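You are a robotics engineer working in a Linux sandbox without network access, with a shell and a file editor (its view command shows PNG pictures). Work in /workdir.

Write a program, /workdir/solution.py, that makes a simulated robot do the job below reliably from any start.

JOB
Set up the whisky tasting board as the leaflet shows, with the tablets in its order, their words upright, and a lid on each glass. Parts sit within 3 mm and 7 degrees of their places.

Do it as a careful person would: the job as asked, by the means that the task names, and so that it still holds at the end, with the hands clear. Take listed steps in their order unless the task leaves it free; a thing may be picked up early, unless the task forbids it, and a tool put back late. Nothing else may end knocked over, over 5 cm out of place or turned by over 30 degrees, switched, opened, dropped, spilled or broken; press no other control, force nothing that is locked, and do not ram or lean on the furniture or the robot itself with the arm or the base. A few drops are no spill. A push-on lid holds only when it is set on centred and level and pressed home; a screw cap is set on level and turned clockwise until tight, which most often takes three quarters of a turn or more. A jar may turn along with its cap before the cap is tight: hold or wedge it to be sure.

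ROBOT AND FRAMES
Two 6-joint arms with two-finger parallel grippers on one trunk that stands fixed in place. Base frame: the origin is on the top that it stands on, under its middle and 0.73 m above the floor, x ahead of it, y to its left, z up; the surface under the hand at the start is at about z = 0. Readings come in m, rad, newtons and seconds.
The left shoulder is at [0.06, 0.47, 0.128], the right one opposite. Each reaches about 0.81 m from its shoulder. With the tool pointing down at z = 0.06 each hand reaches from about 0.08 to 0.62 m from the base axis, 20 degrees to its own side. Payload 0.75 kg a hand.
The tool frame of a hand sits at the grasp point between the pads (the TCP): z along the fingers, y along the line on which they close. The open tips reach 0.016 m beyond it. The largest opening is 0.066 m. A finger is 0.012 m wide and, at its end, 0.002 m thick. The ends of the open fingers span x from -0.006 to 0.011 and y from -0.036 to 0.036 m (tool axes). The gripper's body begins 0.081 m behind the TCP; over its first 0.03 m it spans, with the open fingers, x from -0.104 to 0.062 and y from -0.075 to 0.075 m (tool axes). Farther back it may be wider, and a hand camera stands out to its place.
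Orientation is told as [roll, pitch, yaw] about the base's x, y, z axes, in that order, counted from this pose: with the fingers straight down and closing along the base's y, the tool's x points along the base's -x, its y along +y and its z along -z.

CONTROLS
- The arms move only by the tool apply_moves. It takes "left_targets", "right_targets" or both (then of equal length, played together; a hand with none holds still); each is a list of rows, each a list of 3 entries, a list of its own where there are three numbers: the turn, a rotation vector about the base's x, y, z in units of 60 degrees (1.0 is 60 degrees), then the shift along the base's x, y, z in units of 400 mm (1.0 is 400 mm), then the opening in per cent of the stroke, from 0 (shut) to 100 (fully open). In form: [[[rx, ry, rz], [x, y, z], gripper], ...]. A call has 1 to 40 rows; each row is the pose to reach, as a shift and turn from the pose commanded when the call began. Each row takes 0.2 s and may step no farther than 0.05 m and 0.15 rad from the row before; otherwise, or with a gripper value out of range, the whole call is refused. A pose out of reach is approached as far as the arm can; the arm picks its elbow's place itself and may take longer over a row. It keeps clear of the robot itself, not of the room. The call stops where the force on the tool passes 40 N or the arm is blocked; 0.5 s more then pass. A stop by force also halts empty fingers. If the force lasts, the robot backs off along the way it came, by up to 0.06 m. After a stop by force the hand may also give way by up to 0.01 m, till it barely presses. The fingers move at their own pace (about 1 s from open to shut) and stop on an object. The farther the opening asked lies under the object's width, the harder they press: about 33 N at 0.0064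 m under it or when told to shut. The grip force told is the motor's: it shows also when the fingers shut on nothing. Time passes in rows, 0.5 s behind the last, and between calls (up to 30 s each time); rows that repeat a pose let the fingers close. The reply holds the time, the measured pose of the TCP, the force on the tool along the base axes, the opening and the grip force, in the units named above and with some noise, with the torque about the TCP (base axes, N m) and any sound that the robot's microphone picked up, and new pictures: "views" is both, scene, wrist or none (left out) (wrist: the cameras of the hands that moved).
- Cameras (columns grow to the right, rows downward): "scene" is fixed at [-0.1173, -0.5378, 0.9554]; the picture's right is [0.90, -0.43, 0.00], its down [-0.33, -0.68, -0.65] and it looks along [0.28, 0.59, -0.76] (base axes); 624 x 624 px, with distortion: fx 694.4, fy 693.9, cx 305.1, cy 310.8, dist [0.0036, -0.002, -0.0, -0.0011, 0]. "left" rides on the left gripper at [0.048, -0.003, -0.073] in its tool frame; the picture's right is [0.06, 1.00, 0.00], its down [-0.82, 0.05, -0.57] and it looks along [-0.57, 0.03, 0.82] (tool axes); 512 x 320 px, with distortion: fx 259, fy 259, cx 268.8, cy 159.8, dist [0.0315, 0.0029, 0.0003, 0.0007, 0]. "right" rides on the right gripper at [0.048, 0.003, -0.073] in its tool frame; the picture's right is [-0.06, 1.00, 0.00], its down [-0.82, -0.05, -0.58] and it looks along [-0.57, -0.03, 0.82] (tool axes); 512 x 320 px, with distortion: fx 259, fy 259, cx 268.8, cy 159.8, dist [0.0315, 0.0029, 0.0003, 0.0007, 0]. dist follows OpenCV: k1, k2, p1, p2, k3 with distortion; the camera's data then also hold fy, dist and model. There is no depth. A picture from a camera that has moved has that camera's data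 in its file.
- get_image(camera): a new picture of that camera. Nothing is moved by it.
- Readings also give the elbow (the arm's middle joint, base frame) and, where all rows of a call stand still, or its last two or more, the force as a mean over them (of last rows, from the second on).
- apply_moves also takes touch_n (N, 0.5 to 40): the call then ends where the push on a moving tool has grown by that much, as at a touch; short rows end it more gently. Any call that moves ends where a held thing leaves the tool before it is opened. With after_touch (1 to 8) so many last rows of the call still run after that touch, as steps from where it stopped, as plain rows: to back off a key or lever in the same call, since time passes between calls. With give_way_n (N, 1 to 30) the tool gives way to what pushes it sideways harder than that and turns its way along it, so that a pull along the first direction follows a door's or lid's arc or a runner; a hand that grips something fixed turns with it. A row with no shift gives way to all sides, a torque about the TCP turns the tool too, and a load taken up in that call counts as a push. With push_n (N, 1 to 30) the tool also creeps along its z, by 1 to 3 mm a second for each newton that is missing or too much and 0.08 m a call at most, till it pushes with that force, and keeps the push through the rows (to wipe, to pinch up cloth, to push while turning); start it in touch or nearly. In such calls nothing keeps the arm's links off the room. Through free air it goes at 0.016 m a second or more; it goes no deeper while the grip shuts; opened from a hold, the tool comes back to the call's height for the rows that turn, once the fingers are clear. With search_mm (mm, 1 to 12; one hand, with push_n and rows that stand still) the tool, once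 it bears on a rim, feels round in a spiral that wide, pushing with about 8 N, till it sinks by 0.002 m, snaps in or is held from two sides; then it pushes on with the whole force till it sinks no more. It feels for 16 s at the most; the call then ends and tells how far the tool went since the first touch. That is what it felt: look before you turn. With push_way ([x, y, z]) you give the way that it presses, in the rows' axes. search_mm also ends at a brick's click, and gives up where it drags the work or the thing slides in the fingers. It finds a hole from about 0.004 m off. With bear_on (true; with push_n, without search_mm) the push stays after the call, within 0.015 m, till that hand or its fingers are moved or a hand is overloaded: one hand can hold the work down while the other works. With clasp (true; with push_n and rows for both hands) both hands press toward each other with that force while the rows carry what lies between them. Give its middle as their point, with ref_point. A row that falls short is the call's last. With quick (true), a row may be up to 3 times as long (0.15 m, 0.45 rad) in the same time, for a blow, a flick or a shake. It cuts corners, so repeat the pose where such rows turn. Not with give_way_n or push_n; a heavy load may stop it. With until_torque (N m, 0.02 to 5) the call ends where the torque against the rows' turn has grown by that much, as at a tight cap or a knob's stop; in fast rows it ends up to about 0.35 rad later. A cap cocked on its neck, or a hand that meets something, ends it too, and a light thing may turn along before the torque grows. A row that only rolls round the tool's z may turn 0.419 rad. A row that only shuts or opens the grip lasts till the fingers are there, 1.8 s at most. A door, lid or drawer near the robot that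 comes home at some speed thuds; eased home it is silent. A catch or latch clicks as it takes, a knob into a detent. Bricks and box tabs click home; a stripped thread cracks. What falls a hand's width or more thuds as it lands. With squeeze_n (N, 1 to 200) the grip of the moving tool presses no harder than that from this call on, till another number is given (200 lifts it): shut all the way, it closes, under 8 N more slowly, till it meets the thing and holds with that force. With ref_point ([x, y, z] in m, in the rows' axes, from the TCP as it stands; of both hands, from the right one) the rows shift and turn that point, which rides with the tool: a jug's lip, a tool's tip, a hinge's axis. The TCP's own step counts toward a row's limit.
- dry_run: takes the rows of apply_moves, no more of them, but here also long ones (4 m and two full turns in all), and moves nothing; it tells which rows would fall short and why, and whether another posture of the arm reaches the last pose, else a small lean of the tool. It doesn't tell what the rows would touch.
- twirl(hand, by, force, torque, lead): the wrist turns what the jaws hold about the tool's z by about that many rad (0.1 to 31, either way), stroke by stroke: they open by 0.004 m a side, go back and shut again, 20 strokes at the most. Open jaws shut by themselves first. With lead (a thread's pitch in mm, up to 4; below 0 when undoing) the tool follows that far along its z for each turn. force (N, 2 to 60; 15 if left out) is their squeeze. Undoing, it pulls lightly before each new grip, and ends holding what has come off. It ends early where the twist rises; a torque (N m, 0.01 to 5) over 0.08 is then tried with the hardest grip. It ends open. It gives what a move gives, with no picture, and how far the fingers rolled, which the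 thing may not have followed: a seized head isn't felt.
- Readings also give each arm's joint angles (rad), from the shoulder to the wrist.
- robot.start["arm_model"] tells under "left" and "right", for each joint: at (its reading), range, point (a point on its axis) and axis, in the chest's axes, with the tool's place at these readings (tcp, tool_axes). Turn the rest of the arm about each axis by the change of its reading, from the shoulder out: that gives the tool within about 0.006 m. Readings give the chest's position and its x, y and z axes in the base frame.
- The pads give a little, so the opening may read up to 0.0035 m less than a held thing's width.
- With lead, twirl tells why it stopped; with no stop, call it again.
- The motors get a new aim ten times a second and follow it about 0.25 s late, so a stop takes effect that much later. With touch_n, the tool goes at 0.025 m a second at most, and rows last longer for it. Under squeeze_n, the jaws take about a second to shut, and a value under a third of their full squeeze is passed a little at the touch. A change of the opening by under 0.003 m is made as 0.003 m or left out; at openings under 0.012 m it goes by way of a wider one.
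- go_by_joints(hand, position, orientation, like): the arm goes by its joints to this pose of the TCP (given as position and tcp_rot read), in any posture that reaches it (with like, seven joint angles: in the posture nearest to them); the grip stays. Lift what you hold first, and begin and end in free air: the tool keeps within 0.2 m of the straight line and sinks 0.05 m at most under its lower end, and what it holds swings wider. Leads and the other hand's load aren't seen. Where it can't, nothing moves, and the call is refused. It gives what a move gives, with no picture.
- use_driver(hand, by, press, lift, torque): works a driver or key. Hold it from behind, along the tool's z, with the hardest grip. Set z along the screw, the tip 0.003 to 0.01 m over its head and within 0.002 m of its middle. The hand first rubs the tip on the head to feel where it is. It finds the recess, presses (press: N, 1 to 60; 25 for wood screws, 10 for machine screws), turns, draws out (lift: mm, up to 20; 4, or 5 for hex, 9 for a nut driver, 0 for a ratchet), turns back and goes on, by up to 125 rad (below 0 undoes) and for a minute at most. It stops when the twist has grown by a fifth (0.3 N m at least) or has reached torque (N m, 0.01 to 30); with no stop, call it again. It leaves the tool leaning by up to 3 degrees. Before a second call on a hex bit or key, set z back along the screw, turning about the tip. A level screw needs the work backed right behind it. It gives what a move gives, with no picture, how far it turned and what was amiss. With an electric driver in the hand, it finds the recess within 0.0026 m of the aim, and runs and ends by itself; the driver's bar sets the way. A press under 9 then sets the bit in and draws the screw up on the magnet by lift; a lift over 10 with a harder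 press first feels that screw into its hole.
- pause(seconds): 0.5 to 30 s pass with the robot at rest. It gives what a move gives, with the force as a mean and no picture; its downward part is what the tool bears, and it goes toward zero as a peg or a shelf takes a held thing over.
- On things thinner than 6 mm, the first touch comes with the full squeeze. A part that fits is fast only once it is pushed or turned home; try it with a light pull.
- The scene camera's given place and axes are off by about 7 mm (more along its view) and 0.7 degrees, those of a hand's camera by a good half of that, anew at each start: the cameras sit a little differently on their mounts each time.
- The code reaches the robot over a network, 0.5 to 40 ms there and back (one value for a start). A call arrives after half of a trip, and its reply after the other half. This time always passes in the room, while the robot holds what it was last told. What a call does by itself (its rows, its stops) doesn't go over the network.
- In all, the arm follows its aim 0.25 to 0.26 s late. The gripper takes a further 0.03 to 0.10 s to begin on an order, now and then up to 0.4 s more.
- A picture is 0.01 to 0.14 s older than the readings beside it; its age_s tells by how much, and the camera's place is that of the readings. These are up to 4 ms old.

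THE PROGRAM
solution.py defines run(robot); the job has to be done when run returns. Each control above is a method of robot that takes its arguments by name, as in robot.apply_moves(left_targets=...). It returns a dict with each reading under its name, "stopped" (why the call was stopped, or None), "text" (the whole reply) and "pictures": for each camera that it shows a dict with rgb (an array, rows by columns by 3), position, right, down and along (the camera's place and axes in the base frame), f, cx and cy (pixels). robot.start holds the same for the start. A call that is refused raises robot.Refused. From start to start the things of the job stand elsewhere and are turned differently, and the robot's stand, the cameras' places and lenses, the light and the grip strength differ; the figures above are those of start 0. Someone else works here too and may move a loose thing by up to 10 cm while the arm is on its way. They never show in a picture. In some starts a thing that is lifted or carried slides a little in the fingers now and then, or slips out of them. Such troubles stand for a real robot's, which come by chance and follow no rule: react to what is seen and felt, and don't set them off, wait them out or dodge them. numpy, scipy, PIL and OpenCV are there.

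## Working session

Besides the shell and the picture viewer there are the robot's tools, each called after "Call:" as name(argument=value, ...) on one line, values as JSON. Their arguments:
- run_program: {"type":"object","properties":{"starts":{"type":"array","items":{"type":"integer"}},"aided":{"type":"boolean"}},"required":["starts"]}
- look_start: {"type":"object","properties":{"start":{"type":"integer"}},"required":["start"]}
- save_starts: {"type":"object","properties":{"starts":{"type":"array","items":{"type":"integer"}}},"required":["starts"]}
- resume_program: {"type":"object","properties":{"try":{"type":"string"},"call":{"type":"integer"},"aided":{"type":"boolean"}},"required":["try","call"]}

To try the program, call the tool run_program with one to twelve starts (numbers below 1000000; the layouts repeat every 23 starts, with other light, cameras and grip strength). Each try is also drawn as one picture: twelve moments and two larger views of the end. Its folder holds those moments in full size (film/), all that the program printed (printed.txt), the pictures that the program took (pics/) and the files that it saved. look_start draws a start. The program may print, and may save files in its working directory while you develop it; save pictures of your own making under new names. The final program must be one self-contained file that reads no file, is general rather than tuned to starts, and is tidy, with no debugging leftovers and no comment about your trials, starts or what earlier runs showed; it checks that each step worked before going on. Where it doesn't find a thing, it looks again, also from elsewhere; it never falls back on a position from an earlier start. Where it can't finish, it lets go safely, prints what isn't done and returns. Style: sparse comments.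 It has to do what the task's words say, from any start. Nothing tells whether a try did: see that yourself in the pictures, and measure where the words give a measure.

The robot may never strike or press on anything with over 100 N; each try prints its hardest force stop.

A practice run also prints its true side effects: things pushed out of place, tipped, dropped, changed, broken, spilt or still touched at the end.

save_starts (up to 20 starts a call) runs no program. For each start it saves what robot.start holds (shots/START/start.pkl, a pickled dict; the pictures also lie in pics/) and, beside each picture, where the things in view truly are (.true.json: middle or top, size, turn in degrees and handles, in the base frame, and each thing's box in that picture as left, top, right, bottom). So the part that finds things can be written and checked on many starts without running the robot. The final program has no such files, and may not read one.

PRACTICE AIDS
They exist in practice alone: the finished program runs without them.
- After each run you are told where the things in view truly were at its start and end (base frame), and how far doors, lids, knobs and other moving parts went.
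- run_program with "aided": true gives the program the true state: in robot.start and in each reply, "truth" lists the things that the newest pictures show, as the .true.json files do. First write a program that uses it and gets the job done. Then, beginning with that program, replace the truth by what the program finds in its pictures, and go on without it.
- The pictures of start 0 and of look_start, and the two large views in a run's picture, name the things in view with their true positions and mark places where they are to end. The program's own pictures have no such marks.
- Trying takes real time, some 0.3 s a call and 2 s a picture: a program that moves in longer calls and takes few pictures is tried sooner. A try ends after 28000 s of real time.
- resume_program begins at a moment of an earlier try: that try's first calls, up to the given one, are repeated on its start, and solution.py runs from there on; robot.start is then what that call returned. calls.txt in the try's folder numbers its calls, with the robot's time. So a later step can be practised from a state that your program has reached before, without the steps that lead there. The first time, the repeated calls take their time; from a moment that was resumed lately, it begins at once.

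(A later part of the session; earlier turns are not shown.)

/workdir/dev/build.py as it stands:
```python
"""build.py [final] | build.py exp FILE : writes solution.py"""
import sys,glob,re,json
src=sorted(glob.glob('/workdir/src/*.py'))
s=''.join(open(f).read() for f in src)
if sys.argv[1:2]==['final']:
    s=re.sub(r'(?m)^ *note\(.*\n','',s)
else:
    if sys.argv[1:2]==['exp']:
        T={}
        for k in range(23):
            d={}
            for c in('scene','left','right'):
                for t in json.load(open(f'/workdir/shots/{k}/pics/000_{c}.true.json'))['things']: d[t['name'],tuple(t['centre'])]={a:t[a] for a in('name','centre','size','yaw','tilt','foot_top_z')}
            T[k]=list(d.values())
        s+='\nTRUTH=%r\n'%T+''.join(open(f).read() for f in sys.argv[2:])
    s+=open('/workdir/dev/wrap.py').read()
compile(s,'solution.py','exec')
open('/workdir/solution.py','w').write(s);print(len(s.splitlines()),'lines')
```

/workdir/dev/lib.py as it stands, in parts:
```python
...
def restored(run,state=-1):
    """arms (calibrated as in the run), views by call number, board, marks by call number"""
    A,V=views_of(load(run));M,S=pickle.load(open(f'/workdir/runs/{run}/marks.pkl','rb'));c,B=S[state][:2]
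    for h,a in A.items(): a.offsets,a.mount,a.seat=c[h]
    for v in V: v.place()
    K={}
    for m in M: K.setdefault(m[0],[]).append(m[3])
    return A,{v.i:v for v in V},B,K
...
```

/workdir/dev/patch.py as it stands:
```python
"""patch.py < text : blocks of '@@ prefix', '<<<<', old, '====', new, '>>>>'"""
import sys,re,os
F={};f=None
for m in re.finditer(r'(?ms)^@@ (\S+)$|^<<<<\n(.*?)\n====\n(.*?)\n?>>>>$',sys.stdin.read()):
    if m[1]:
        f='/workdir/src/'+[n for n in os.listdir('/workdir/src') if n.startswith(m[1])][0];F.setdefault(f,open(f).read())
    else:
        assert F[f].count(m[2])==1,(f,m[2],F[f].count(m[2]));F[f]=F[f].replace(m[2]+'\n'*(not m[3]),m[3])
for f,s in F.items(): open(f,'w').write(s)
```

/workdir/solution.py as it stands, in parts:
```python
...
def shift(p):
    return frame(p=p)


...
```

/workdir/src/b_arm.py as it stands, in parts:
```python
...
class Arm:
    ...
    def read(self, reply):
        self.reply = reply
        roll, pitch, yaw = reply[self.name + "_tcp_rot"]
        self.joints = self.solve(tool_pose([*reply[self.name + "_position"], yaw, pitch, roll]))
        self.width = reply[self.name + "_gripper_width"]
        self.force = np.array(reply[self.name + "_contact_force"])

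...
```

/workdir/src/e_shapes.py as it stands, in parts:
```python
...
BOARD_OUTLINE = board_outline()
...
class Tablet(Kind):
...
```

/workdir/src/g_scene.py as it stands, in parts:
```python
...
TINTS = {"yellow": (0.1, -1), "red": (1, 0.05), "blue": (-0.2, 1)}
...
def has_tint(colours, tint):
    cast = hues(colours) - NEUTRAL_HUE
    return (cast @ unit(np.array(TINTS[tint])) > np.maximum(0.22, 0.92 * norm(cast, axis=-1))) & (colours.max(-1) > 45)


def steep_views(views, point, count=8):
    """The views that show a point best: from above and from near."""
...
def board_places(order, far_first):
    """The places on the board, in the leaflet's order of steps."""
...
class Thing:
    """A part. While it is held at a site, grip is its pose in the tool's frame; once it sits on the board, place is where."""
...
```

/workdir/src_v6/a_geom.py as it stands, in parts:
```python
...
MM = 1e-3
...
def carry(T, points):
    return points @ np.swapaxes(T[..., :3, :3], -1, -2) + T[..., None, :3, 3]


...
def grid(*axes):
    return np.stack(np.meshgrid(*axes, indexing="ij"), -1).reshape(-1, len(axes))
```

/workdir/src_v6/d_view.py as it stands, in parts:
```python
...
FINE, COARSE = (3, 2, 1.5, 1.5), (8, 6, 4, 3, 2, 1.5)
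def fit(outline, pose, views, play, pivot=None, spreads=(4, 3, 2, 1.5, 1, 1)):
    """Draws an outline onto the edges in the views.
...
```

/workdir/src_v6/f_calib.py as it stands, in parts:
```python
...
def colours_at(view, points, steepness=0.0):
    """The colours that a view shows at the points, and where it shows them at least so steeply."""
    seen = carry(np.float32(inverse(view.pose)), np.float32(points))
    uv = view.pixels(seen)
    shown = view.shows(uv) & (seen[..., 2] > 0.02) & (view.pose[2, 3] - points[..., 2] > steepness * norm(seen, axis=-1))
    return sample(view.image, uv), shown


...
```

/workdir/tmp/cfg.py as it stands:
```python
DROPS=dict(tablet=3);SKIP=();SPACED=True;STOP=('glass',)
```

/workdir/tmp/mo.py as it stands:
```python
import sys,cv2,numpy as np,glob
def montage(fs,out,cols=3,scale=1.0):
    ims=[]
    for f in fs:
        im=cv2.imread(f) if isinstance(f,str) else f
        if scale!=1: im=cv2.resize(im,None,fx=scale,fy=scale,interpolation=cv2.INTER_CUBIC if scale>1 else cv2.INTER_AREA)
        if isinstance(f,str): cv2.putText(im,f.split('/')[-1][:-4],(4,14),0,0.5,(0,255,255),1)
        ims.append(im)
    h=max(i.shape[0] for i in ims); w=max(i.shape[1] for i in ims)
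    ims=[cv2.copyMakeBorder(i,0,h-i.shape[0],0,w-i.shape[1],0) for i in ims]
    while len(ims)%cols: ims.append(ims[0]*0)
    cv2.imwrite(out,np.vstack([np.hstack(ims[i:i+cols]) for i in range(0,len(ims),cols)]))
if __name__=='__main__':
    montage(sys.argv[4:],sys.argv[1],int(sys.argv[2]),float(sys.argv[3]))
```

View /workdir/tmp/a.png

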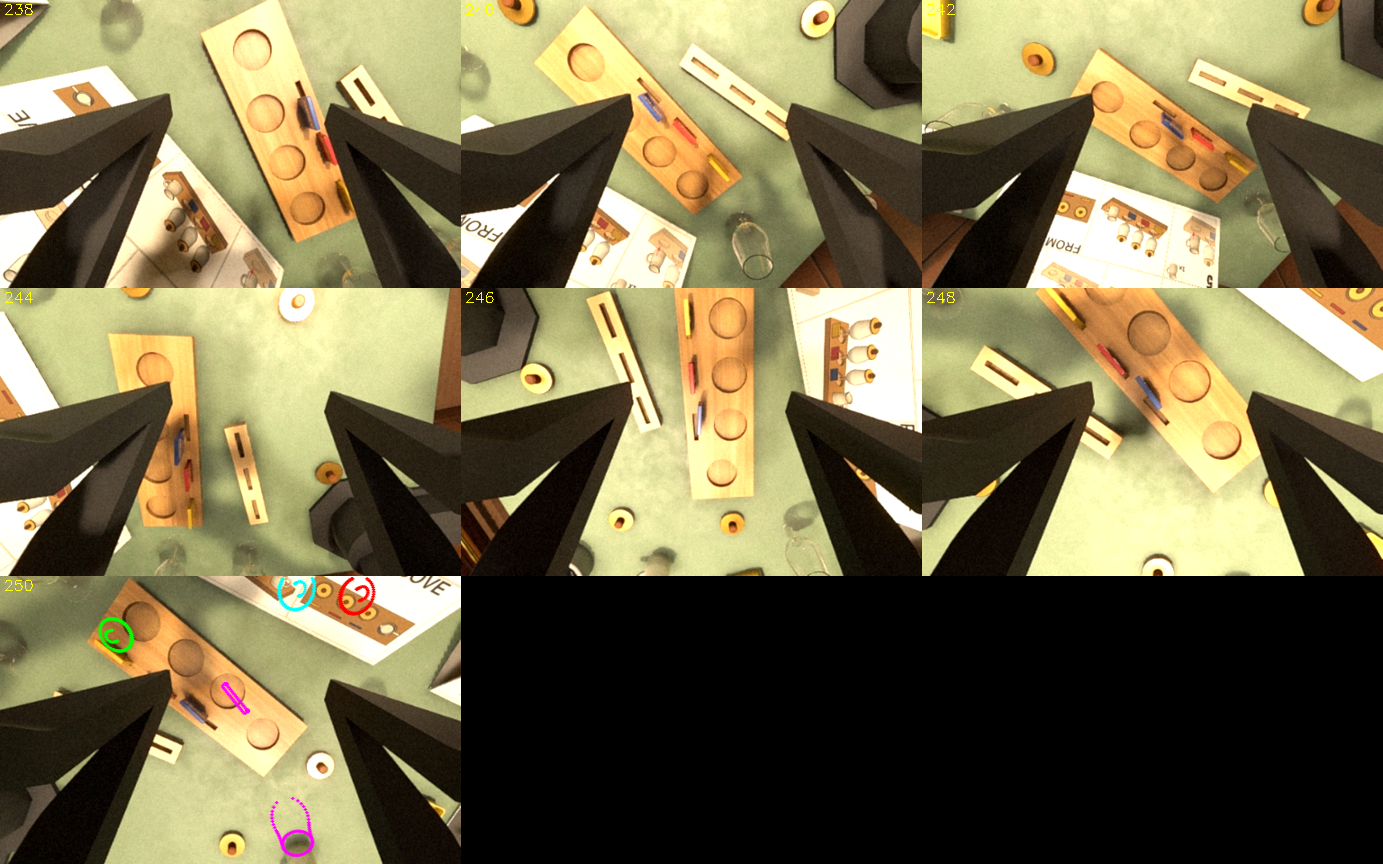

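```bash
cd /workdir && cat > tmp/t5.py <<'E'
exec(open('/workdir/dev/lib.py').read())
def share(tint,pose,views):
    P=carry(pose,grid((-16,0,16),[0],(34,38,42)).reshape(3,3,3)*MM);good=tot=0
    for v in views:
        c,ok=colours_at(v,P);good=good+(ok&has_tint(c,tint)).sum(1);tot=tot+ok.sum(1)
    return ((good+.01)/(tot+.01)).min()
import re
for run in sorted(os.path.basename(d) for d in glob.glob('runs/028*')+glob.glob('runs/027*'))+['030_start16']:
    A,V,B,K=restored(run);N=open(f'runs/{run}/notes.txt').read().splitlines()
    n=int([l for l in N if 'board again' in l][-1].split()[0]);n0=int([l for l in N if 'STATE' in l][0].split()[0])
    last=[v for i,v in V.items() if n-13<i<=n];first=[v for i,v in V.items() if i<=n0]
    B2=fit(BOARD_OUTLINE,B,last,(0.1,0.1,4,10,10,0.5),spreads=COARSE).pose
    pl=board_places(list(TINTS),False)[:3];o=[]
    for vs,b in ((last,B2),(first,B)):
        o.append(np.array([share(p.tint,b@p.local,steep_views(vs,Thing(Tablet,b@p.local).middle,4)) for p in pl]))
    o.append(np.array([fit(Tablet.outline,B@p.local,steep_views(first,Thing(Tablet,B@p.local).middle,4),(0.3,0.3,3,3,3,1),B@p.local,FINE).support for p in pl]))
    print(run,*o,flush=True)
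E
python3 tmp/t5.py
```

```text
027_start200 [1.   1.   0.75] [0. 0. 0.] [0.68 0.55 0.6 ]
027_start225 [1.   0.75 0.75] [0. 0. 0.] [0.55 0.37 0.59]
027_start227 [1.   0.92 0.92] [0. 0. 0.] [0.58 0.59 0.65]
027_start244 [1. 1. 1.] [0. 0. 0.] [0.6  0.53 0.57]
028_start300 [0.75 1.   1.  ] [0. 0. 0.] [0.62 0.66 0.52]
028_start302 [0.67 0.67 0.83] [0. 0. 0.] [0.51 0.62 0.67]
028_start304 [1. 1. 1.] [0. 0. 0.] [0.75 0.73 0.77]
028_start306 [0.82 0.83 1.  ] [0. 0. 0.] [0.56 0.69 0.65]
028_start307 [1.   0.83 1.  ] [0. 0. 0.] [0.8  0.76 0.77]
028_start309 [1.   0.83 0.92] [0. 0. 0.] [0.72 0.5  0.45]
028_start310 [1.   0.75 0.92] [0. 0. 0.] [0.44 0.53 0.65]
028_start311 [1.   0.83 1.  ] [0. 0. 0.] [0.66 0.4  0.51]
028_start316 [0.92 0.83 0.92] [0. 0. 0.] [0.53 0.59 0.55]
028_start318 [1.   0.83 1.  ] [0. 0. 0.] [0.57 0.42 0.39]
028_start321 [0.75 0.58 1.  ] [0. 0. 0.] [0.7  0.68 0.59]
030_start16 [1. 1. 0.] [0. 0. 0.] [0.67 0.57 0.6 ]
```

```bash
cd /workdir && python3 dev/patch.py <<'E'
@@ g_
<<<<
def steep_views(
====
def is_tinted(tint, pose, views):
    """Whether a tablet in this pose shows its tint from end to end. But for this, an empty slot would pass for a tablet."""
    tinted = total = 0
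    for view in views:
        colours, shown = colours_at(view, carry(pose, grid((-16, 0, 16), [0], (34, 38, 42)).reshape(3, 3, 3) * MM))
        tinted += (shown & has_tint(colours, tint)).sum(1)
        total += shown.sum(1)
    return all(tinted >= 0.2 * total)


def steep_views(
>>>>
@@ j_
<<<<
            return False
        if found.support > thing.kind.least:
====
            return False
        if thing.kind is Tablet and len(views) > 1 and not is_tinted(thing.tint, found.pose, views):
            return False
        if found.support > thing.kind.least:
>>>>
E
cp -r src src_v7; echo "DROPS=dict(glass=1,lid=1,jug=1);SKIP=();SPACED=True" > tmp/cfg.py; python3 dev/build.py exp tmp/drop.py tmp/cfg.py
```

```text
2268 lines
```

Call:
run_program(starts=[6,8,10,18], aided=true)

```text
start 6: the program ran to its end; ended at 1086 s after 682 calls; force stops 0; side effects: none; picture: runs/031_start6/film.png
truly, at the start (base frame, m): tasting board middle [0.33, 0.178, 0.012], turned -96.0 degrees; nosing glass middle [0.097, 0.23, 0.063], turned 129.0 degrees; nosing lid middle [0.233, -0.047, 0.013], turned 51.0 degrees; yellow tablet middle [0.213, 0.27, 0.027], turned -90.0 degrees; nosing glass middle [0.414, 0.437, 0.063], turned 63.0 degrees; nosing lid middle [0.197, 0.098, 0.013], turned -170.0 degrees; red tablet middle [0.213, 0.2, 0.027], turned -90.0 degrees; nosing glass middle [0.388, -0.148, 0.063], turned 52.0 degrees; nosing lid middle [0.105, 0.105, 0.013], turned -159.0 degrees; blue tablet middle [0.213, 0.34, 0.027], turned -90.0 degrees; little jug middle [0.138, -0.156, 0.034], turned -163.0 degrees; scrap tray middle [0.278, -0.235, 0.011], turned -90.0 degrees; tasting board leaflet middle [0.554, 0.14, 0.133], turned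 -93.0 degrees; corked nut middle [0.408, -0.26, 0.021], turned 90.0 degrees; sight glass middle [0.408, -0.33, 0.026], turned 90.0 degrees
truly, at the end (base frame, m): tasting board middle [0.331, 0.178, 0.012], turned -96.0 degrees; nosing glass middle [0.353, 0.222, 0.077], turned 124.0 degrees; nosing lid middle [0.362, 0.301, 0.145], turned 44.0 degrees; yellow tablet middle [0.304, 0.306, 0.031], turned -96.0 degrees; nosing glass middle [0.345, 0.141, 0.077], turned 55.0 degrees; nosing lid middle [0.354, 0.221, 0.145], turned 170.0 degrees; red tablet middle [0.296, 0.227, 0.031], turned -96.0 degrees; nosing glass middle [0.362, 0.302, 0.077], turned 45.0 degrees; nosing lid middle [0.345, 0.142, 0.145], turned -149.0 degrees; blue tablet middle [0.288, 0.147, 0.031], turned -96.0 degrees; little jug middle [0.318, 0.047, 0.048], turned -96.0 degrees; optic top middle [0.408, -0.41, 0.01], turned 90.0 degrees; sight glass middle [0.408, -0.33, 0.026], turned 90.0 degrees; new seal middle [0.278, -0.49, 0.004], turned 90.0 degrees; perished seal middle [0.408, -0.49, 0.004], turned 90.0 degrees; optic leaflet middle [0.577, -0.37, 0.133], turned -90.0 degrees
Looking again, since carrying was stopped: injected drop row 7.
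Looking again, since carrying was stopped: injected drop row 8.
Looking again, since the lid is not where it was.
Looking again, since carrying was stopped: injected drop row 9.

start 8: the program ran to its end; ended at 1179 s after 675 calls; force stops 0; side effects: none; picture: runs/031_start8/film.png
truly, at the start (base frame, m): tasting board middle [0.402, 0.234, 0.012], turned -91.0 degrees; nosing glass middle [0.389, 0.53, 0.063], turned 76.0 degrees; nosing lid middle [0.123, 0.221, 0.013], turned 126.0 degrees; yellow tablet middle [0.263, 0.32, 0.027], turned -90.0 degrees; nosing glass middle [0.305, 0.484, 0.063], turned 173.0 degrees; nosing lid middle [0.421, -0.152, 0.013], turned 0.0 degrees; red tablet middle [0.263, 0.25, 0.027], turned -90.0 degrees; nosing glass middle [0.516, -0.03, 0.063], turned 104.0 degrees; nosing lid middle [0.328, -0.013, 0.013], turned 112.0 degrees; blue tablet middle [0.263, 0.39, 0.027], turned -90.0 degrees; little jug middle [0.273, 0.084, 0.034], turned -148.0 degrees; scrap tray middle [0.328, -0.185, 0.011], turned -90.0 degrees; corked nut middle [0.458, -0.21, 0.021], turned 90.0 degrees; tasting board leaflet middle [0.586, 0.25, 0.133], turned -91.0 degrees; sight glass middle [0.458, -0.28, 0.026], turned 90.0 degrees; optic top middle [0.458, -0.36, 0.01], turned 90.0 degrees
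truly, at the end (base frame, m): tasting board middle [0.402, 0.234, 0.012], turned -91.0 degrees; nosing glass middle [0.421, 0.28, 0.077], turned 74.0 degrees; nosing lid middle [0.42, 0.198, 0.145], turned 104.0 degrees; yellow tablet middle [0.364, 0.359, 0.031], turned -91.0 degrees; nosing glass middle [0.42, 0.198, 0.077], turned 163.0 degrees; nosing lid middle [0.421, 0.36, 0.145], turned -4.0 degrees; red tablet middle [0.363, 0.28, 0.031], turned -91.0 degrees; nosing glass middle [0.421, 0.36, 0.077], turned 117.0 degrees; nosing lid middle [0.421, 0.279, 0.145], turned 112.0 degrees; blue tablet middle [0.362, 0.199, 0.031], turned -91.0 degrees; little jug middle [0.399, 0.101, 0.048], turned -90.0 degrees; new seal middle [0.328, -0.44, 0.004], turned 90.0 degrees; perished seal middle [0.458, -0.44, 0.004], turned 90.0 degrees; optic top middle [0.458, -0.36, 0.01], turned 90.0 degrees; sight glass middle [0.458, -0.28, 0.026], turned 90.0 degrees; optic leaflet middle [0.627, -0.32, 0.133], turned -90.0 degrees
Looking again, since carrying was stopped: injected drop row 21.
Looking again, since the glass is not where it was.
Looking again, since carrying was stopped: injected drop row 9.
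Looking again, since carrying was stopped: injected drop row 10.

start 10: the program ran to its end; ended at 1085 s after 681 calls; force stops 0; side effects: none; picture: runs/031_start10/film.png
truly, at the start (base frame, m): tasting board middle [0.41, 0.158, 0.012], turned -94.0 degrees; nosing glass middle [0.2, 0.31, 0.063], turned -53.0 degrees; nosing lid middle [0.218, 0.011, 0.013], turned 37.0 degrees; yellow tablet middle [0.263, 0.27, 0.027], turned -90.0 degrees; nosing glass middle [0.459, 0.412, 0.063], turned -155.0 degrees; nosing lid middle [0.168, 0.169, 0.013], turned 4.0 degrees; red tablet middle [0.263, 0.2, 0.027], turned -90.0 degrees; nosing glass middle [0.436, -0.07, 0.063], turned -69.0 degrees; nosing lid middle [0.107, -0.039, 0.013], turned -102.0 degrees; blue tablet middle [0.263, 0.34, 0.027], turned -90.0 degrees; little jug middle [0.289, -0.126, 0.034], turned -1.0 degrees; scrap tray middle [0.328, -0.235, 0.011], turned -90.0 degrees; tasting board leaflet middle [0.607, 0.107, 0.133], turned -90.0 degrees; corked nut middle [0.458, -0.26, 0.021], turned 90.0 degrees; sight glass middle [0.458, -0.33, 0.026], turned 90.0 degrees; optic top middle [0.458, -0.41, 0.01], turned 90.0 degrees
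truly, at the end (base frame, m): tasting board middle [0.41, 0.158, 0.012], turned -94.0 degrees; nosing glass middle [0.43, 0.202, 0.077], turned -86.0 degrees; nosing lid middle [0.424, 0.123, 0.145], turned 8.0 degrees; yellow tablet middle [0.379, 0.285, 0.031], turned -94.0 degrees; nosing glass middle [0.424, 0.123, 0.077], turned -105.0 degrees; nosing lid middle [0.43, 0.203, 0.145], turned 0.0 degrees; red tablet middle [0.374, 0.206, 0.031], turned -94.0 degrees; nosing glass middle [0.436, 0.282, 0.077], turned -74.0 degrees; nosing lid middle [0.437, 0.282, 0.145], turned -105.0 degrees; blue tablet middle [0.368, 0.126, 0.031], turned -94.0 degrees; little jug middle [0.401, 0.025, 0.048], turned -94.0 degrees; new seal middle [0.328, -0.49, 0.004], turned 90.0 degrees; optic top middle [0.458, -0.41, 0.01], turned 90.0 degrees; sight glass middle [0.458, -0.33, 0.026], turned 90.0 degrees; perished seal middle [0.458, -0.49, 0.004], turned 90.0 degrees; scrap tray middle [0.328, -0.235, 0.011], turned -90.0 degrees
Looking again, since carrying was stopped: injected drop row 6.
Looking again, since carrying was stopped: injected drop row 13.
Looking again, since carrying was stopped: injected drop row 3.

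start 18: the program ran to its end; ended at 1109 s after 673 calls; force stops 0; side effects: none; picture: runs/031_start18/film.png
truly, at the start (base frame, m): tasting board middle [0.35, 0.134, 0.012], turned 96.0 degrees; nosing glass middle [0.294, 0.365, 0.063], turned 30.0 degrees; nosing lid middle [0.073, 0.228, 0.013], turned -112.0 degrees; yellow tablet middle [0.213, 0.27, 0.027], turned -90.0 degrees; nosing glass middle [0.41, 0.412, 0.063], turned 41.0 degrees; nosing lid middle [0.382, -0.175, 0.013], turned 34.0 degrees; red tablet middle [0.213, 0.2, 0.027], turned -90.0 degrees; nosing glass middle [0.171, 0.111, 0.063], turned -157.0 degrees; nosing lid middle [0.117, -0.094, 0.013], turned 137.0 degrees; blue tablet middle [0.213, 0.34, 0.027], turned -90.0 degrees; little jug middle [0.28, -0.104, 0.034], turned 119.0 degrees; scrap tray middle [0.278, -0.235, 0.011], turned -90.0 degrees; tasting board leaflet middle [0.577, 0.16, 0.133], turned -90.0 degrees; corked nut middle [0.408, -0.26, 0.021], turned 90.0 degrees; sight glass middle [0.408, -0.33, 0.026], turned 90.0 degrees
truly, at the end (base frame, m): tasting board middle [0.349, 0.135, 0.012], turned 96.0 degrees; nosing glass middle [0.329, 0.168, 0.077], turned 175.0 degrees; nosing lid middle [0.327, 0.169, 0.145], turned -141.0 degrees; yellow tablet middle [0.402, 0.016, 0.031], turned 96.0 degrees; nosing glass middle [0.344, 0.009, 0.077], turned 47.0 degrees; nosing lid middle [0.344, 0.01, 0.145], turned 40.0 degrees; red tablet middle [0.394, 0.094, 0.031], turned 96.0 degrees; nosing glass middle [0.336, 0.089, 0.077], turned -151.0 degrees; nosing lid middle [0.336, 0.089, 0.145], turned 158.0 degrees; blue tablet middle [0.385, 0.175, 0.031], turned 96.0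 degrees; little jug middle [0.335, 0.268, 0.048], turned 96.0 degrees; optic top middle [0.408, -0.41, 0.01], turned 90.0 degrees; sight glass middle [0.408, -0.33, 0.026], turned 90.0 degrees; new seal middle [0.278, -0.49, 0.004], turned 90.0 degrees; perished seal middle [0.408, -0.49, 0.004], turned 90.0 degrees; optic leaflet middle [0.577, -0.37, 0.133], turned -90.0 degrees
Looking again, since carrying was stopped: injected drop row 9.
Looking again, since carrying was stopped: injected drop row 18.
Looking again, since the lid is not where it was.
Looking again, since carrying was stopped: injected drop row 32.
```

```bash
cd /workdir && python3 dev/ev.py 031 | grep -v "^Looking" | cut -c1-170
```

```text
031_start10 Looking again, since carrying was stopped: injected drop row 6.
  205 DROP glass [('glass', [444, 293, 39], 77)]
    222 fallen? [(0.32, [259, 292, 15], 81), (0.3, [463, 338, 31], 93)]
    222 fallen? [(0.72, [474, 349, 30], 80), (0.72, [474, 349, 30], 80)]
    222 glass left 4 p30 -49 from [473 348 30] to [489 376 0] False
    250 glass left 0 p0 0 from [490 374 0] to [424 124 14 ] True
    292 glass left 0 p10 10 from [197 310 -0] to [429 204 14 ] True
    333 glass right 2 p-10 -10 from [435 -67 0] to [144 25 0] False
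    368 glass left 0 p0 0 from [144 25 -1 ] to [434 284 14 ] True
    411 lid left 1 p0 -0 from [217 12 0] to [424 124 132 ] True
  425 DROP lid [('lid', [328, 64, 18], 34)]
    442 lid left 4 p-19 14 from [334 65 8] to [252 91 0] False
    473 lid left 1 p-0 0 from [252 91 1] to [423 124 132 ] True
    505 lid left 1 p0 0 from [164 170 -1 ] to [429 204 132 ] True
    535 lid left 1 p-0 -0 from [106 -38 -0] to [434 284 132 ] True
    568 jug right 3 p-0 -0 from [ 278 -124 0] to [228 16 0] False
  584 DROP jug []
    602 jug right 3 p-10 -10 from [ 289 -102 0] to [276 46 0] False
    637 jug left 0 p-0 -0 from [276 46 0] to [400 38 14 ] True
031_start18 Looking again, since carrying was stopped: injected drop row 9.
  174 DROP glass [('glass', [401, 482, 28], 88)]
    191 fallen? [(0.7, [348, 462, 24], 86), (0.69, [348, 462, 26], 87)]
    191 glass left 11 p-9 -7 from [348 462 24] to [294 38 29] False
    225 glass right 6 p-38 49 from [293 42 28] to [258 13 0] False
    254 blue tablet left 1 p10 10 from [219 340 6] to [391 175 9 ] True
    301 glass left 0 p-0 -0 from [416 413 0] to [351 9 14 ] True
    331 glass left 0 p0 -0 from [177 111 0] to [343 89 14 ] True
    372 glass left 0 p0 0 from [255 16 0] to [334 168 14 ] True
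    419 lid left 2 p10 10 from [ 79 228 2] to [351 9 132 ] True
  435 DROP lid []
    452 lid right 2 p-10 -10 from [123 -93 2] to [351 9 132 ] True
  454 TROUBLE the lid is not where it was
    469 lid right 2 p-10 -10 from [ 388 -174 2] to [351 9 132 ] True
    494 lid right 3 p0 -0 from [ 28 -105 2] to [129 -35 0] False
    524 lid left 1 p-0 -0 from [128 -34 1] to [342 89 132 ] True
    562 lid left 4 p20 20 from [282 64 1] to [334 168 132 ] True
    596 jug left 3 p-20 -19 from [ 292 -113 2 ] to [342 257 14 ] True
  609 DROP jug []
    626 jug left 0 p10 10 from [329 295 26 ] to [342 257 14 ] True
031_start6 Looking again, since carrying was stopped: injected drop row 7.
  200 DROP glass [('glass', [351, 396, 28], 88)]
    217 fallen? [(0.65, [404, 376, 28], 88), (0.64, [403, 376, 27], 88)]
    217 glass left 4 p-38 47 from [403 375 27 ] to [339 445 0] False
    245 glass left 0 p0 0 from [338 445 -0] to [340 143 14 ] True
    285 glass left 0 p10 9 from [ 90 230 -0] to [348 222 14 ] True
    320 glass right 2 p0 -0 from [ 384 -146 0] to [159 7 0] False
    348 glass left 0 p-0 0 from [158 4 -0] to [355 302 14 ] True
    383 lid left 1 p-0 -0 from [192 98 0] to [340 143 132 ] True
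  397 DROP lid [('lid', [245, 104, 13], 137)]
    413 fallen? [(0.38, [350, 291, 142], 35), (0.35, [352, 297, 136], 17)]
    413 fallen? [(0.58, [344, 225, 135], 18), (0.5, [347, 228, 140], 56)]
    413 fallen? [(0.42, [338, 141, 128], 32), (0.39, [327, 155, 154], 133)]
    413 fallen? [(0.82, [249, 107, 23], 134), (0.82, [249, 107, 23], 134)]
    413 lid left 11 p29 -44 from [249 106 22] to [ 73 212 17] False
  443 TROUBLE the lid is not where it was
    458 lid left 1 p-0 0 from [101 105 -0] to [341 143 132 ] True
    488 lid left 1 p-0 -0 from [ 81 210 -0] to [348 222 132 ] True
    520 lid left 2 p-0 0 from [230 -45 0] to [356 302 132 ] True
    552 jug right 1 p10 10 from [ 145 -153 0 ] to [315 58 14 ] True
  567 DROP jug [('jug', [296, -79, 19], 93)]
    584 fallen? [(0.71, [263, -94, 26], 92), (0.71, [263, -94, 26], 92)]
    584 jug left 10 p-47 44 from [263 -94 26] to [ 225 -113 0] False
    619 jug right 2 p10 9 from [ 226 -114 0] to [314 58 14 ] True
031_start8 Looking again, since carrying was stopped: injected drop row 21.
  204 DROP glass []
    221 fallen? [(0.32, [653, -69, 14], 88), (0.31, [590, -112, 26], 84)]
    221 fallen? [(0.37, [427, 272, 33], 37), (0.37, [405, 112, 31], 39)]
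    270 glass left 0 p-0 -0 from [396 525 -0] to [424 273 14 ] True
    307 glass right 3 p-30 -29 from [516 -34 1] to [216 -8 0] False
  310 TROUBLE the glass is not where it was
    325 glass right 3 p30 30 from [517 -35 0] to [213 -5 0] False
    356 glass left 0 p0 -0 from [214 -3 -1] to [426 354 14 ] True
    396 lid left 1 p-0 -0 from [127 220 0] to [423 194 132 ] True
  410 DROP lid []
    426 lid left 1 p-0 -0 from [178 209 0] to [423 194 132 ] True
    459 lid left 2 p-0 -0 from [329 -17 -0] to [424 274 132] True
    493 lid right 3 p0 -0 from [ 420 -156 1] to [168 13 0] False
    524 lid left 1 p-0 0 from [168 11 1] to [426 354 132 ] True
    561 jug left 0 p-0 0 from [284 87 1] to [403 107 14 ] True
  575 DROP jug [('jug', [266, 200, 23], 93)]
    592 fallen? [(0.69, [303, 191, 23], 90), (0.69, [303, 192, 23], 90)]
    592 jug left 12 p43 -41 from [303 191 23] to [279 151 0] False
    623 jug left 0 p10 10 from [278 150 1] to [403 107 14 ] True
```

```bash
cd /workdir && python3 dev/build.py final && python3 dev/lint.py; awk 'length>136{print FILENAME": "FNR": "length": "$0}' solution.py; grep -n "note\|mark(\|truth\|open(\|pickle" solution.py
```

```text
2141 lines
unused local is_wood view
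long [(1644, 138)] blank runs 0 trailing 0
[]
solution.py: 1644: 138:         fits = [fit(thing.outline, thing.pose, views, (0.3, 0.3, 3, 3, 3, 1), shift(thing.middle), spreads) for spreads in (FINE, COARSE)]
```

```bash
cd /workdir && sed -n 1,300p solution.py
```

```text
"""Sets up the whisky tasting board: tablets, glasses, lids and jug, in the leaflet's order."""
import copy
from collections import Counter, namedtuple
from contextlib import contextmanager, suppress
from itertools import permutations

import cv2
import numpy as np
from scipy.interpolate import BSpline, make_interp_spline
from scipy.optimize import least_squares
from scipy.spatial.transform import Rotation

MM = 1e-3
DEG = np.pi / 180
X, Y, Z = np.eye(3)
TOOL_DOWN = np.diag([-1.0, 1.0, -1.0])


class Trouble(Exception):
    """A step did not work out."""


# ---------------------------------------------------------------- geometry

def turn(axis, angle):
    angle = np.asarray(angle, float)
    i, j = (axis + 1) % 3, (axis + 2) % 3
    R = np.zeros(angle.shape + (3, 3))
    R[..., axis, axis] = 1
    R[..., i, i] = R[..., j, j] = np.cos(angle)
    R[..., j, i] = np.sin(angle)
    R[..., i, j] = -np.sin(angle)
    return R


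def frame(R=np.eye(3), p=np.zeros(3)):
    R, p = np.asarray(R, float), np.asarray(p, float)
    T = np.zeros(np.broadcast_shapes(R.shape[:-2], p.shape[:-1]) + (4, 4))
    T[..., :3, :3], T[..., :3, 3], T[..., 3, 3] = R, p, 1
    return T


def shift(p):
    return frame(p=p)


def upright(x, y, z=0.0, yaw=0.0):
    return frame(turn(2, yaw), [x, y, z])


def backed(tools, distance):
    return tools @ shift([0, 0, -distance])


def raised(poses, height):
    return shift([0, 0, height]) @ poses


def twist(v):
    """Pose from a rotation vector and a shift."""
    return frame(Rotation.from_rotvec(v[..., :3]).as_matrix(), v[..., 3:])


def untwist(T):
    return np.concatenate([Rotation.from_matrix(T[..., :3, :3]).as_rotvec(), T[..., :3, 3]], -1)


inverse = np.linalg.inv
norm = np.linalg.norm


def carry(T, points):
    return points @ np.swapaxes(T[..., :3, :3], -1, -2) + T[..., None, :3, 3]


def unit(v):
    return v / (norm(v, axis=-1, keepdims=True) + 1e-12)


def wrap(angle):
    return (angle + np.pi) % (2 * np.pi) - np.pi


def yaw_of(T):
    return np.arctan2(T[1, 0], T[0, 0])


def tilt_of(T):
    return np.arccos(np.clip(T[2, 2], -1, 1))


def gap(A, B):
    return norm(A[:2, 3] - B[:2, 3])


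def tool_pose(state):
    """A state is x, y, z, yaw, pitch and roll of the tool."""
    s = np.asarray(state, float)
    return frame(turn(2, s[..., 3]) @ turn(1, s[..., 4]) @ turn(0, s[..., 5]) @ TOOL_DOWN, s[..., :3])


def circle(radius, z, count=48):
    a = np.arange(count) * 2 * np.pi / count
    return np.stack([radius * np.cos(a), radius * np.sin(a), np.full(count, float(z))], 1)


def grid(*axes):
    return np.stack(np.meshgrid(*axes, indexing="ij"), -1).reshape(-1, len(axes))


# ---------------------------------------------------------------- the arms

KINK = 0.196
WRIST_TO_TOOL = np.array([[0.0, 0, 1], [0, 1, 0], [-1, 0, 0]])
JOINT_LOW = np.array([-170, -95, 30, -150, 12, -165]) * DEG
JOINT_HIGH = np.array([170, 66, 170, 150, 121, 165]) * DEG
FULL_OPENING = 66 * MM
DEAD_BAND = np.array([0.13, 0.9, 0.4, 0.2, 0.25, 0.2]) * DEG
SAG = np.array([0, -0.65, 0, 0, -0.5, 0]) * DEG
LIGHT_JOINTS = [0, 3, 4, 5]


class Arm:
    """Kinematics and motion of one arm. Poses are true ones: the readings plus the calibration."""

    def __init__(self, robot, name):
        self.robot, self.name = robot, name
        model = robot.start["arm_model"][name]
        points = np.array(model["point"] + [model["tcp"]])
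        self.shoulder = points[1] + robot.start["chest position"]
        self.upper, self.fore, self.hand = (norm(points[a] - points[b]) for a, b in ((1, 3), (3, 5), (5, 7)))
        self.seat, self.offsets, self.sense = np.eye(4), np.zeros(6), np.zeros(6)
        self.opening = FULL_OPENING
        foot = upright(*self.shoulder[:2])
        self.base = [Solid(foot, 0, 0.02, 0.105), Solid(foot, 0, 0.15, 0.072)]
        self.core = Solid(foot, -0.1, 0.046)
        self.failures = []
        self.read(robot.start)
        self.command, self.adrift = self.forward(self.joints), True
        picture = robot.start["pictures"][name]
        self.given_mount = inverse(self.command) @ camera_pose(picture)
        self.mount = self.given_mount

    def links(self, q):
        waist = turn(2, q[..., 0])
        elbow = self.shoulder + self.upper * (waist @ turn(1, q[..., 1] + KINK))[..., 2]
        corner = self.shoulder + self.upper * np.cos(KINK) * (waist @ turn(1, q[..., 1]))[..., 2]
        return corner, elbow, waist @ turn(1, q[..., 1] + q[..., 2] - np.pi / 2)

    def forward(self, q):
        _, elbow, fore = self.links(q)
        R = fore @ turn(0, q[..., 3]) @ turn(1, q[..., 4]) @ turn(0, q[..., 5]) @ WRIST_TO_TOOL
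        return frame(R, elbow + self.fore * fore[..., 0] + self.hand * R[..., 2])

    def solve(self, T):
        d = T[..., :3, 3] - self.hand * T[..., :3, 2] - self.shoulder
        a, b, c = self.upper, self.fore, norm(d, axis=-1)
        q = np.zeros(d.shape[:-1] + (6,))
        q[..., 0] = np.arctan2(d[..., 1], d[..., 0])
        lift = np.arccos(np.clip((a * a + c * c - b * b) / (2 * a * c), -1, 1))
        q[..., 1] = np.arccos(d[..., 2] / c) - lift - KINK
        q[..., 2] = np.pi + KINK - np.arccos(np.clip((a * a + b * b - c * c) / (2 * a * b), -1, 1))
        R = np.swapaxes(self.links(q)[2], -1, -2) @ T[..., :3, :3] @ WRIST_TO_TOOL.T
        q[..., 3] = np.arctan2(R[..., 1, 0], -R[..., 2, 0])
        q[..., 4] = np.arccos(np.clip(R[..., 0, 0], -1, 1))
        q[..., 5] = np.arctan2(R[..., 0, 1], R[..., 0, 2])
        return q

    def read(self, reply):
        self.reply = reply
        roll, pitch, yaw = reply[self.name + "_tcp_rot"]
        self.joints = self.solve(tool_pose([*reply[self.name + "_position"], yaw, pitch, roll]))
        self.width = reply[self.name + "_gripper_width"]
        self.force = np.array(reply[self.name + "_contact_force"])

    def true_pose(self, joints):
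        return self.seat @ self.forward(joints + self.offsets)

    def joints_for(self, T):
        return self.solve(inverse(self.seat) @ T) - self.offsets

    def true_links(self, joints):
        """The shoulder, the back corner of the upper arm, the elbow and the wrist."""
        corner, elbow, fore = self.links(joints + self.offsets)
        spots = np.broadcast_arrays(self.shoulder, corner, elbow, elbow + self.fore * fore[..., 0])
        return carry(self.seat, np.stack(spots, -2))

    @property
    def pose(self):
        return self.true_pose(self.joints)

    @property
    def state(self):
        return self.state_of(self.pose)

    def state_of(self, T):
        R = T[..., :3, :3] @ TOOL_DOWN
        q = self.solve(T)
        yaw = np.arctan2(R[..., 1, 0], R[..., 0, 0])
        natural = q[..., 0] - q[..., 5]
        angles = [natural + wrap(yaw - natural), -np.arcsin(R[..., 2, 0].clip(-1, 1)), np.arctan2(R[..., 2, 1], R[..., 2, 2])]
        return np.concatenate([T[..., :3, 3], np.stack(angles, -1)], -1)

    def anchor(self):
        """Rows count from the commanded pose, which is not told. Where it is in doubt, this sets it anew."""
        if self.adrift:
            command = self.forward(self.joints + SAG)
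            x, y, z, yaw, pitch, roll = self.state_of(command).tolist()
            with suppress(self.robot.Refused):
                self.read(self.robot.go_by_joints(hand=self.name, position=[x, y, z], orientation=[roll, pitch, wrap(yaw)],
                                                  like=self.reply[self.name + "_joint angles"]))
                self.command, self.adrift = command, bool(self.reply["stopped"])

    def send(self, commands, **options):
        """Plays commanded poses as rows; tells whether they were stopped or fell short."""
        steps, last = [], self.command
        for T in commands:
            rotation, move = Rotation.from_matrix(T[:3, :3] @ last[:3, :3].T).as_rotvec(), T[:3, 3] - last[:3, 3]
            count = int(max(norm(rotation) / 0.14, norm(move) / 0.045)) + 1
            for k in np.arange(1, count + 1) / count:
                steps.append(frame(Rotation.from_rotvec(rotation * k).as_matrix() @ last[:3, :3], last[:3, 3] + move * k))
            last = T
        for first in range(0, len(steps), 40):
            part = np.array(steps[first:first + 40])
            turns = Rotation.from_matrix(part[:, :3, :3] @ self.command[:3, :3].T).as_rotvec() / (60 * DEG)
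            shifts = (part[:, :3, 3] - self.command[:3, 3]) / 0.4
            grip = float(np.clip(100 * self.opening / FULL_OPENING, 0, 100))
            rows = [[r.round(7).tolist(), s.round(7).tolist(), grip] for r, s in zip(turns, shifts)]
            self.read(self.robot.apply_moves(**{self.name + "_targets": rows}, **options))
            if self.reply["stopped"] or any("out of reach" in key for key in self.reply):
                self.command, self.adrift = self.forward(self.joints), True
                return True
            self.command = part[-1]
        return False

    def glide(self, poses, **options):
        """Passes through true poses, leading each joint by what its weight and friction hold back."""
        path = self.joints_for(np.array(poses))
        last, lead, commands = self.joints, self.solve(self.command) - self.joints, []
        for q in path:
            move = np.clip((q - last) / (0.25 * DEG), -1, 1)
            wanted = SAG + DEAD_BAND * np.sign(move)
            lead = lead + 0.7 * abs(move) * (wanted - lead)
            self.sense = self.sense + 0.7 * abs(move) * (np.sign(move) - self.sense)
            commands.append(self.forward(q + lead))
            last = q
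        return self.send(commands, **options)

    def follow(self, states, room, pace):
        """Follows a way, slowly at its ends and where there is little room."""
        changes = np.diff(states, axis=0)
        steps = norm(changes * STRIDE, axis=1)
        done = np.cumsum(steps) - steps / 2
        speed = np.minimum(np.clip(room[1:], 8 * MM, pace), 4 * MM + 0.45 * np.minimum(done, steps.sum() - done))
        rows = np.r_[0, np.cumsum(np.maximum(steps / speed, norm(changes[:, 3:], axis=1) / 0.12) + 1e-6)]
        at = np.linspace(0, rows[-1], int(rows[-1]) + 2)[1:]
        return self.glide(tool_pose(np.stack([np.interp(at, rows, column) for column in states.T], 1)))

    def steer(self, point, way, ahead, aside, spin=0.0):
        """Moves a point of the hand a little. What goes aside is left to the waist and the wrist, which stick least."""
        slopes = untwist(shift(-point) @ self.true_pose(self.joints + 1e-4 * np.eye(6)) @ inverse(self.pose) @ shift(point)).T / 1e-4
        weights = np.diag([1 / DEG, 1 / DEG, 10 / DEG, 20 / MM, 20 / MM, 20 / MM])
        weights[3:, 3:] -= 19.5 / MM * np.outer(way, way)
        change = np.linalg.lstsq(slopes, np.r_[0, 0, 0, way * ahead], 1e-3)[0]
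        change[LIGHT_JOINTS] += np.linalg.lstsq(weights @ slopes[:, LIGHT_JOINTS], weights @ np.r_[0, 0, spin, aside], None)[0]
        sense = np.where(abs(change) > 0.015 * DEG, np.sign(change), self.sense)
        change, self.sense = change + 0.45 * DEAD_BAND * (sense - self.sense), sense
        return self.send([self.forward(self.solve(self.command) + change)])

    def slide(self, goal, step=5 * MM, **options):
        """Goes straight to a pose nearby."""
        start = self.pose
        rotation, move = Rotation.from_matrix(goal[:3, :3] @ start[:3, :3].T).as_rotvec(), goal[:3, 3] - start[:3, 3]
        count = int(max(norm(move) / step, norm(rotation) / 0.05)) + 1
        shares = np.arange(1, count + 1)[:, None] / count
        turns = Rotation.from_rotvec(rotation * shares).as_matrix()
        return self.glide(frame(turns @ start[:3, :3], start[:3, 3] + move * shares), **options)

    def grip(self, opening, **options):
        self.opening = opening
        return self.send([self.command], **options)

    def look(self):
        self.send([self.command], views="wrist")
        return View(self, self.reply["pictures"][self.name])

    def solids(self):
        """What the other arm has to keep clear of."""
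        shoulder, corner, elbow, wrist = self.true_links(self.joints)
        hand = Solid(self.pose @ shift([-0.025, 0, 0]), -0.16, 0.02, 0.06, (0.03, 0.02))
        return self.base + [rod(shoulder, corner, 0.05), rod(elbow, wrist, 0.05), hand]


def camera_pose(picture):
    axes = np.array([picture["right"], picture["down"], picture["along"]]).T
    return frame(Rotation.from_matrix(axes).as_matrix(), picture["position"])


# ---------------------------------------------------------------- free space
```

```bash
cd /workdir && python3 dev/patch.py <<'E'
@@ j_
<<<<
        fits = [fit(thing.outline, thing.pose, views, (0.3, 0.3, 3, 3, 3, 1), shift(thing.middle), spreads) for spreads in (FINE, COARSE)]
====
        fits = [fit(thing.outline, thing.pose, views, (0.3, 0.3, 3, 3, 3, 1), shift(thing.middle), spreads)
                for spreads in (FINE, COARSE)]
>>>>
E
python3 dev/build.py final && python3 dev/lint.py; cp solution.py tmp/final_v7.py; md5sum solution.py; cat dev/judge.py
```

```text
2142 lines
unused local is_wood view
long [] blank runs 0 trailing 0
[]
ff6c217a71fb85483b9124d14cfe2a31  solution.py
"""stdin lines: start bx by byaw | then in the reply's order: glass lid yellow(yaw) glass lid red(yaw) glass lid blue(yaw) jug(yaw), mm"""
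import sys,numpy as np
for l in sys.stdin:
    v=list(map(float,l.split()));s=int(v[0]);b=np.array(v[1:3]);a=v[3];v=v[4:]
    G=[v[i*7:i*7+2] for i in range(3)];Ld=[v[i*7+2:i*7+4] for i in range(3)];T=[v[i*7+4:i*7+7] for i in range(3)];J=v[21:24];best=None
    for da in np.linspace(-.5,.5,11):
        c,n=np.cos(np.radians(a+da)),np.sin(np.radians(a+da));loc=lambda p:np.array([[c,n],[-n,c]])@(np.array(p[:2])-b)
        e=lambda P:max(min(np.hypot(*(loc(p)-[x,18])) for x in(-125,-45,35)) for p in P)
        r=[e(G),e(Ld),max(np.hypot(*(loc(p)-[x,-40])) for p,x in zip(T,(-125,-45,35))),np.hypot(*(loc(J)-[133,0]))]
        if da==0: nom=r
        if best is None or sum(np.square(r))<sum(np.square(best)): best=r
    print(s,'glass/lid/tablet/jug mm',np.round(nom,1),'best',np.round(best,1),'turns',[int((p[2]-a+180)%360-180) for p in T+[J]])
```

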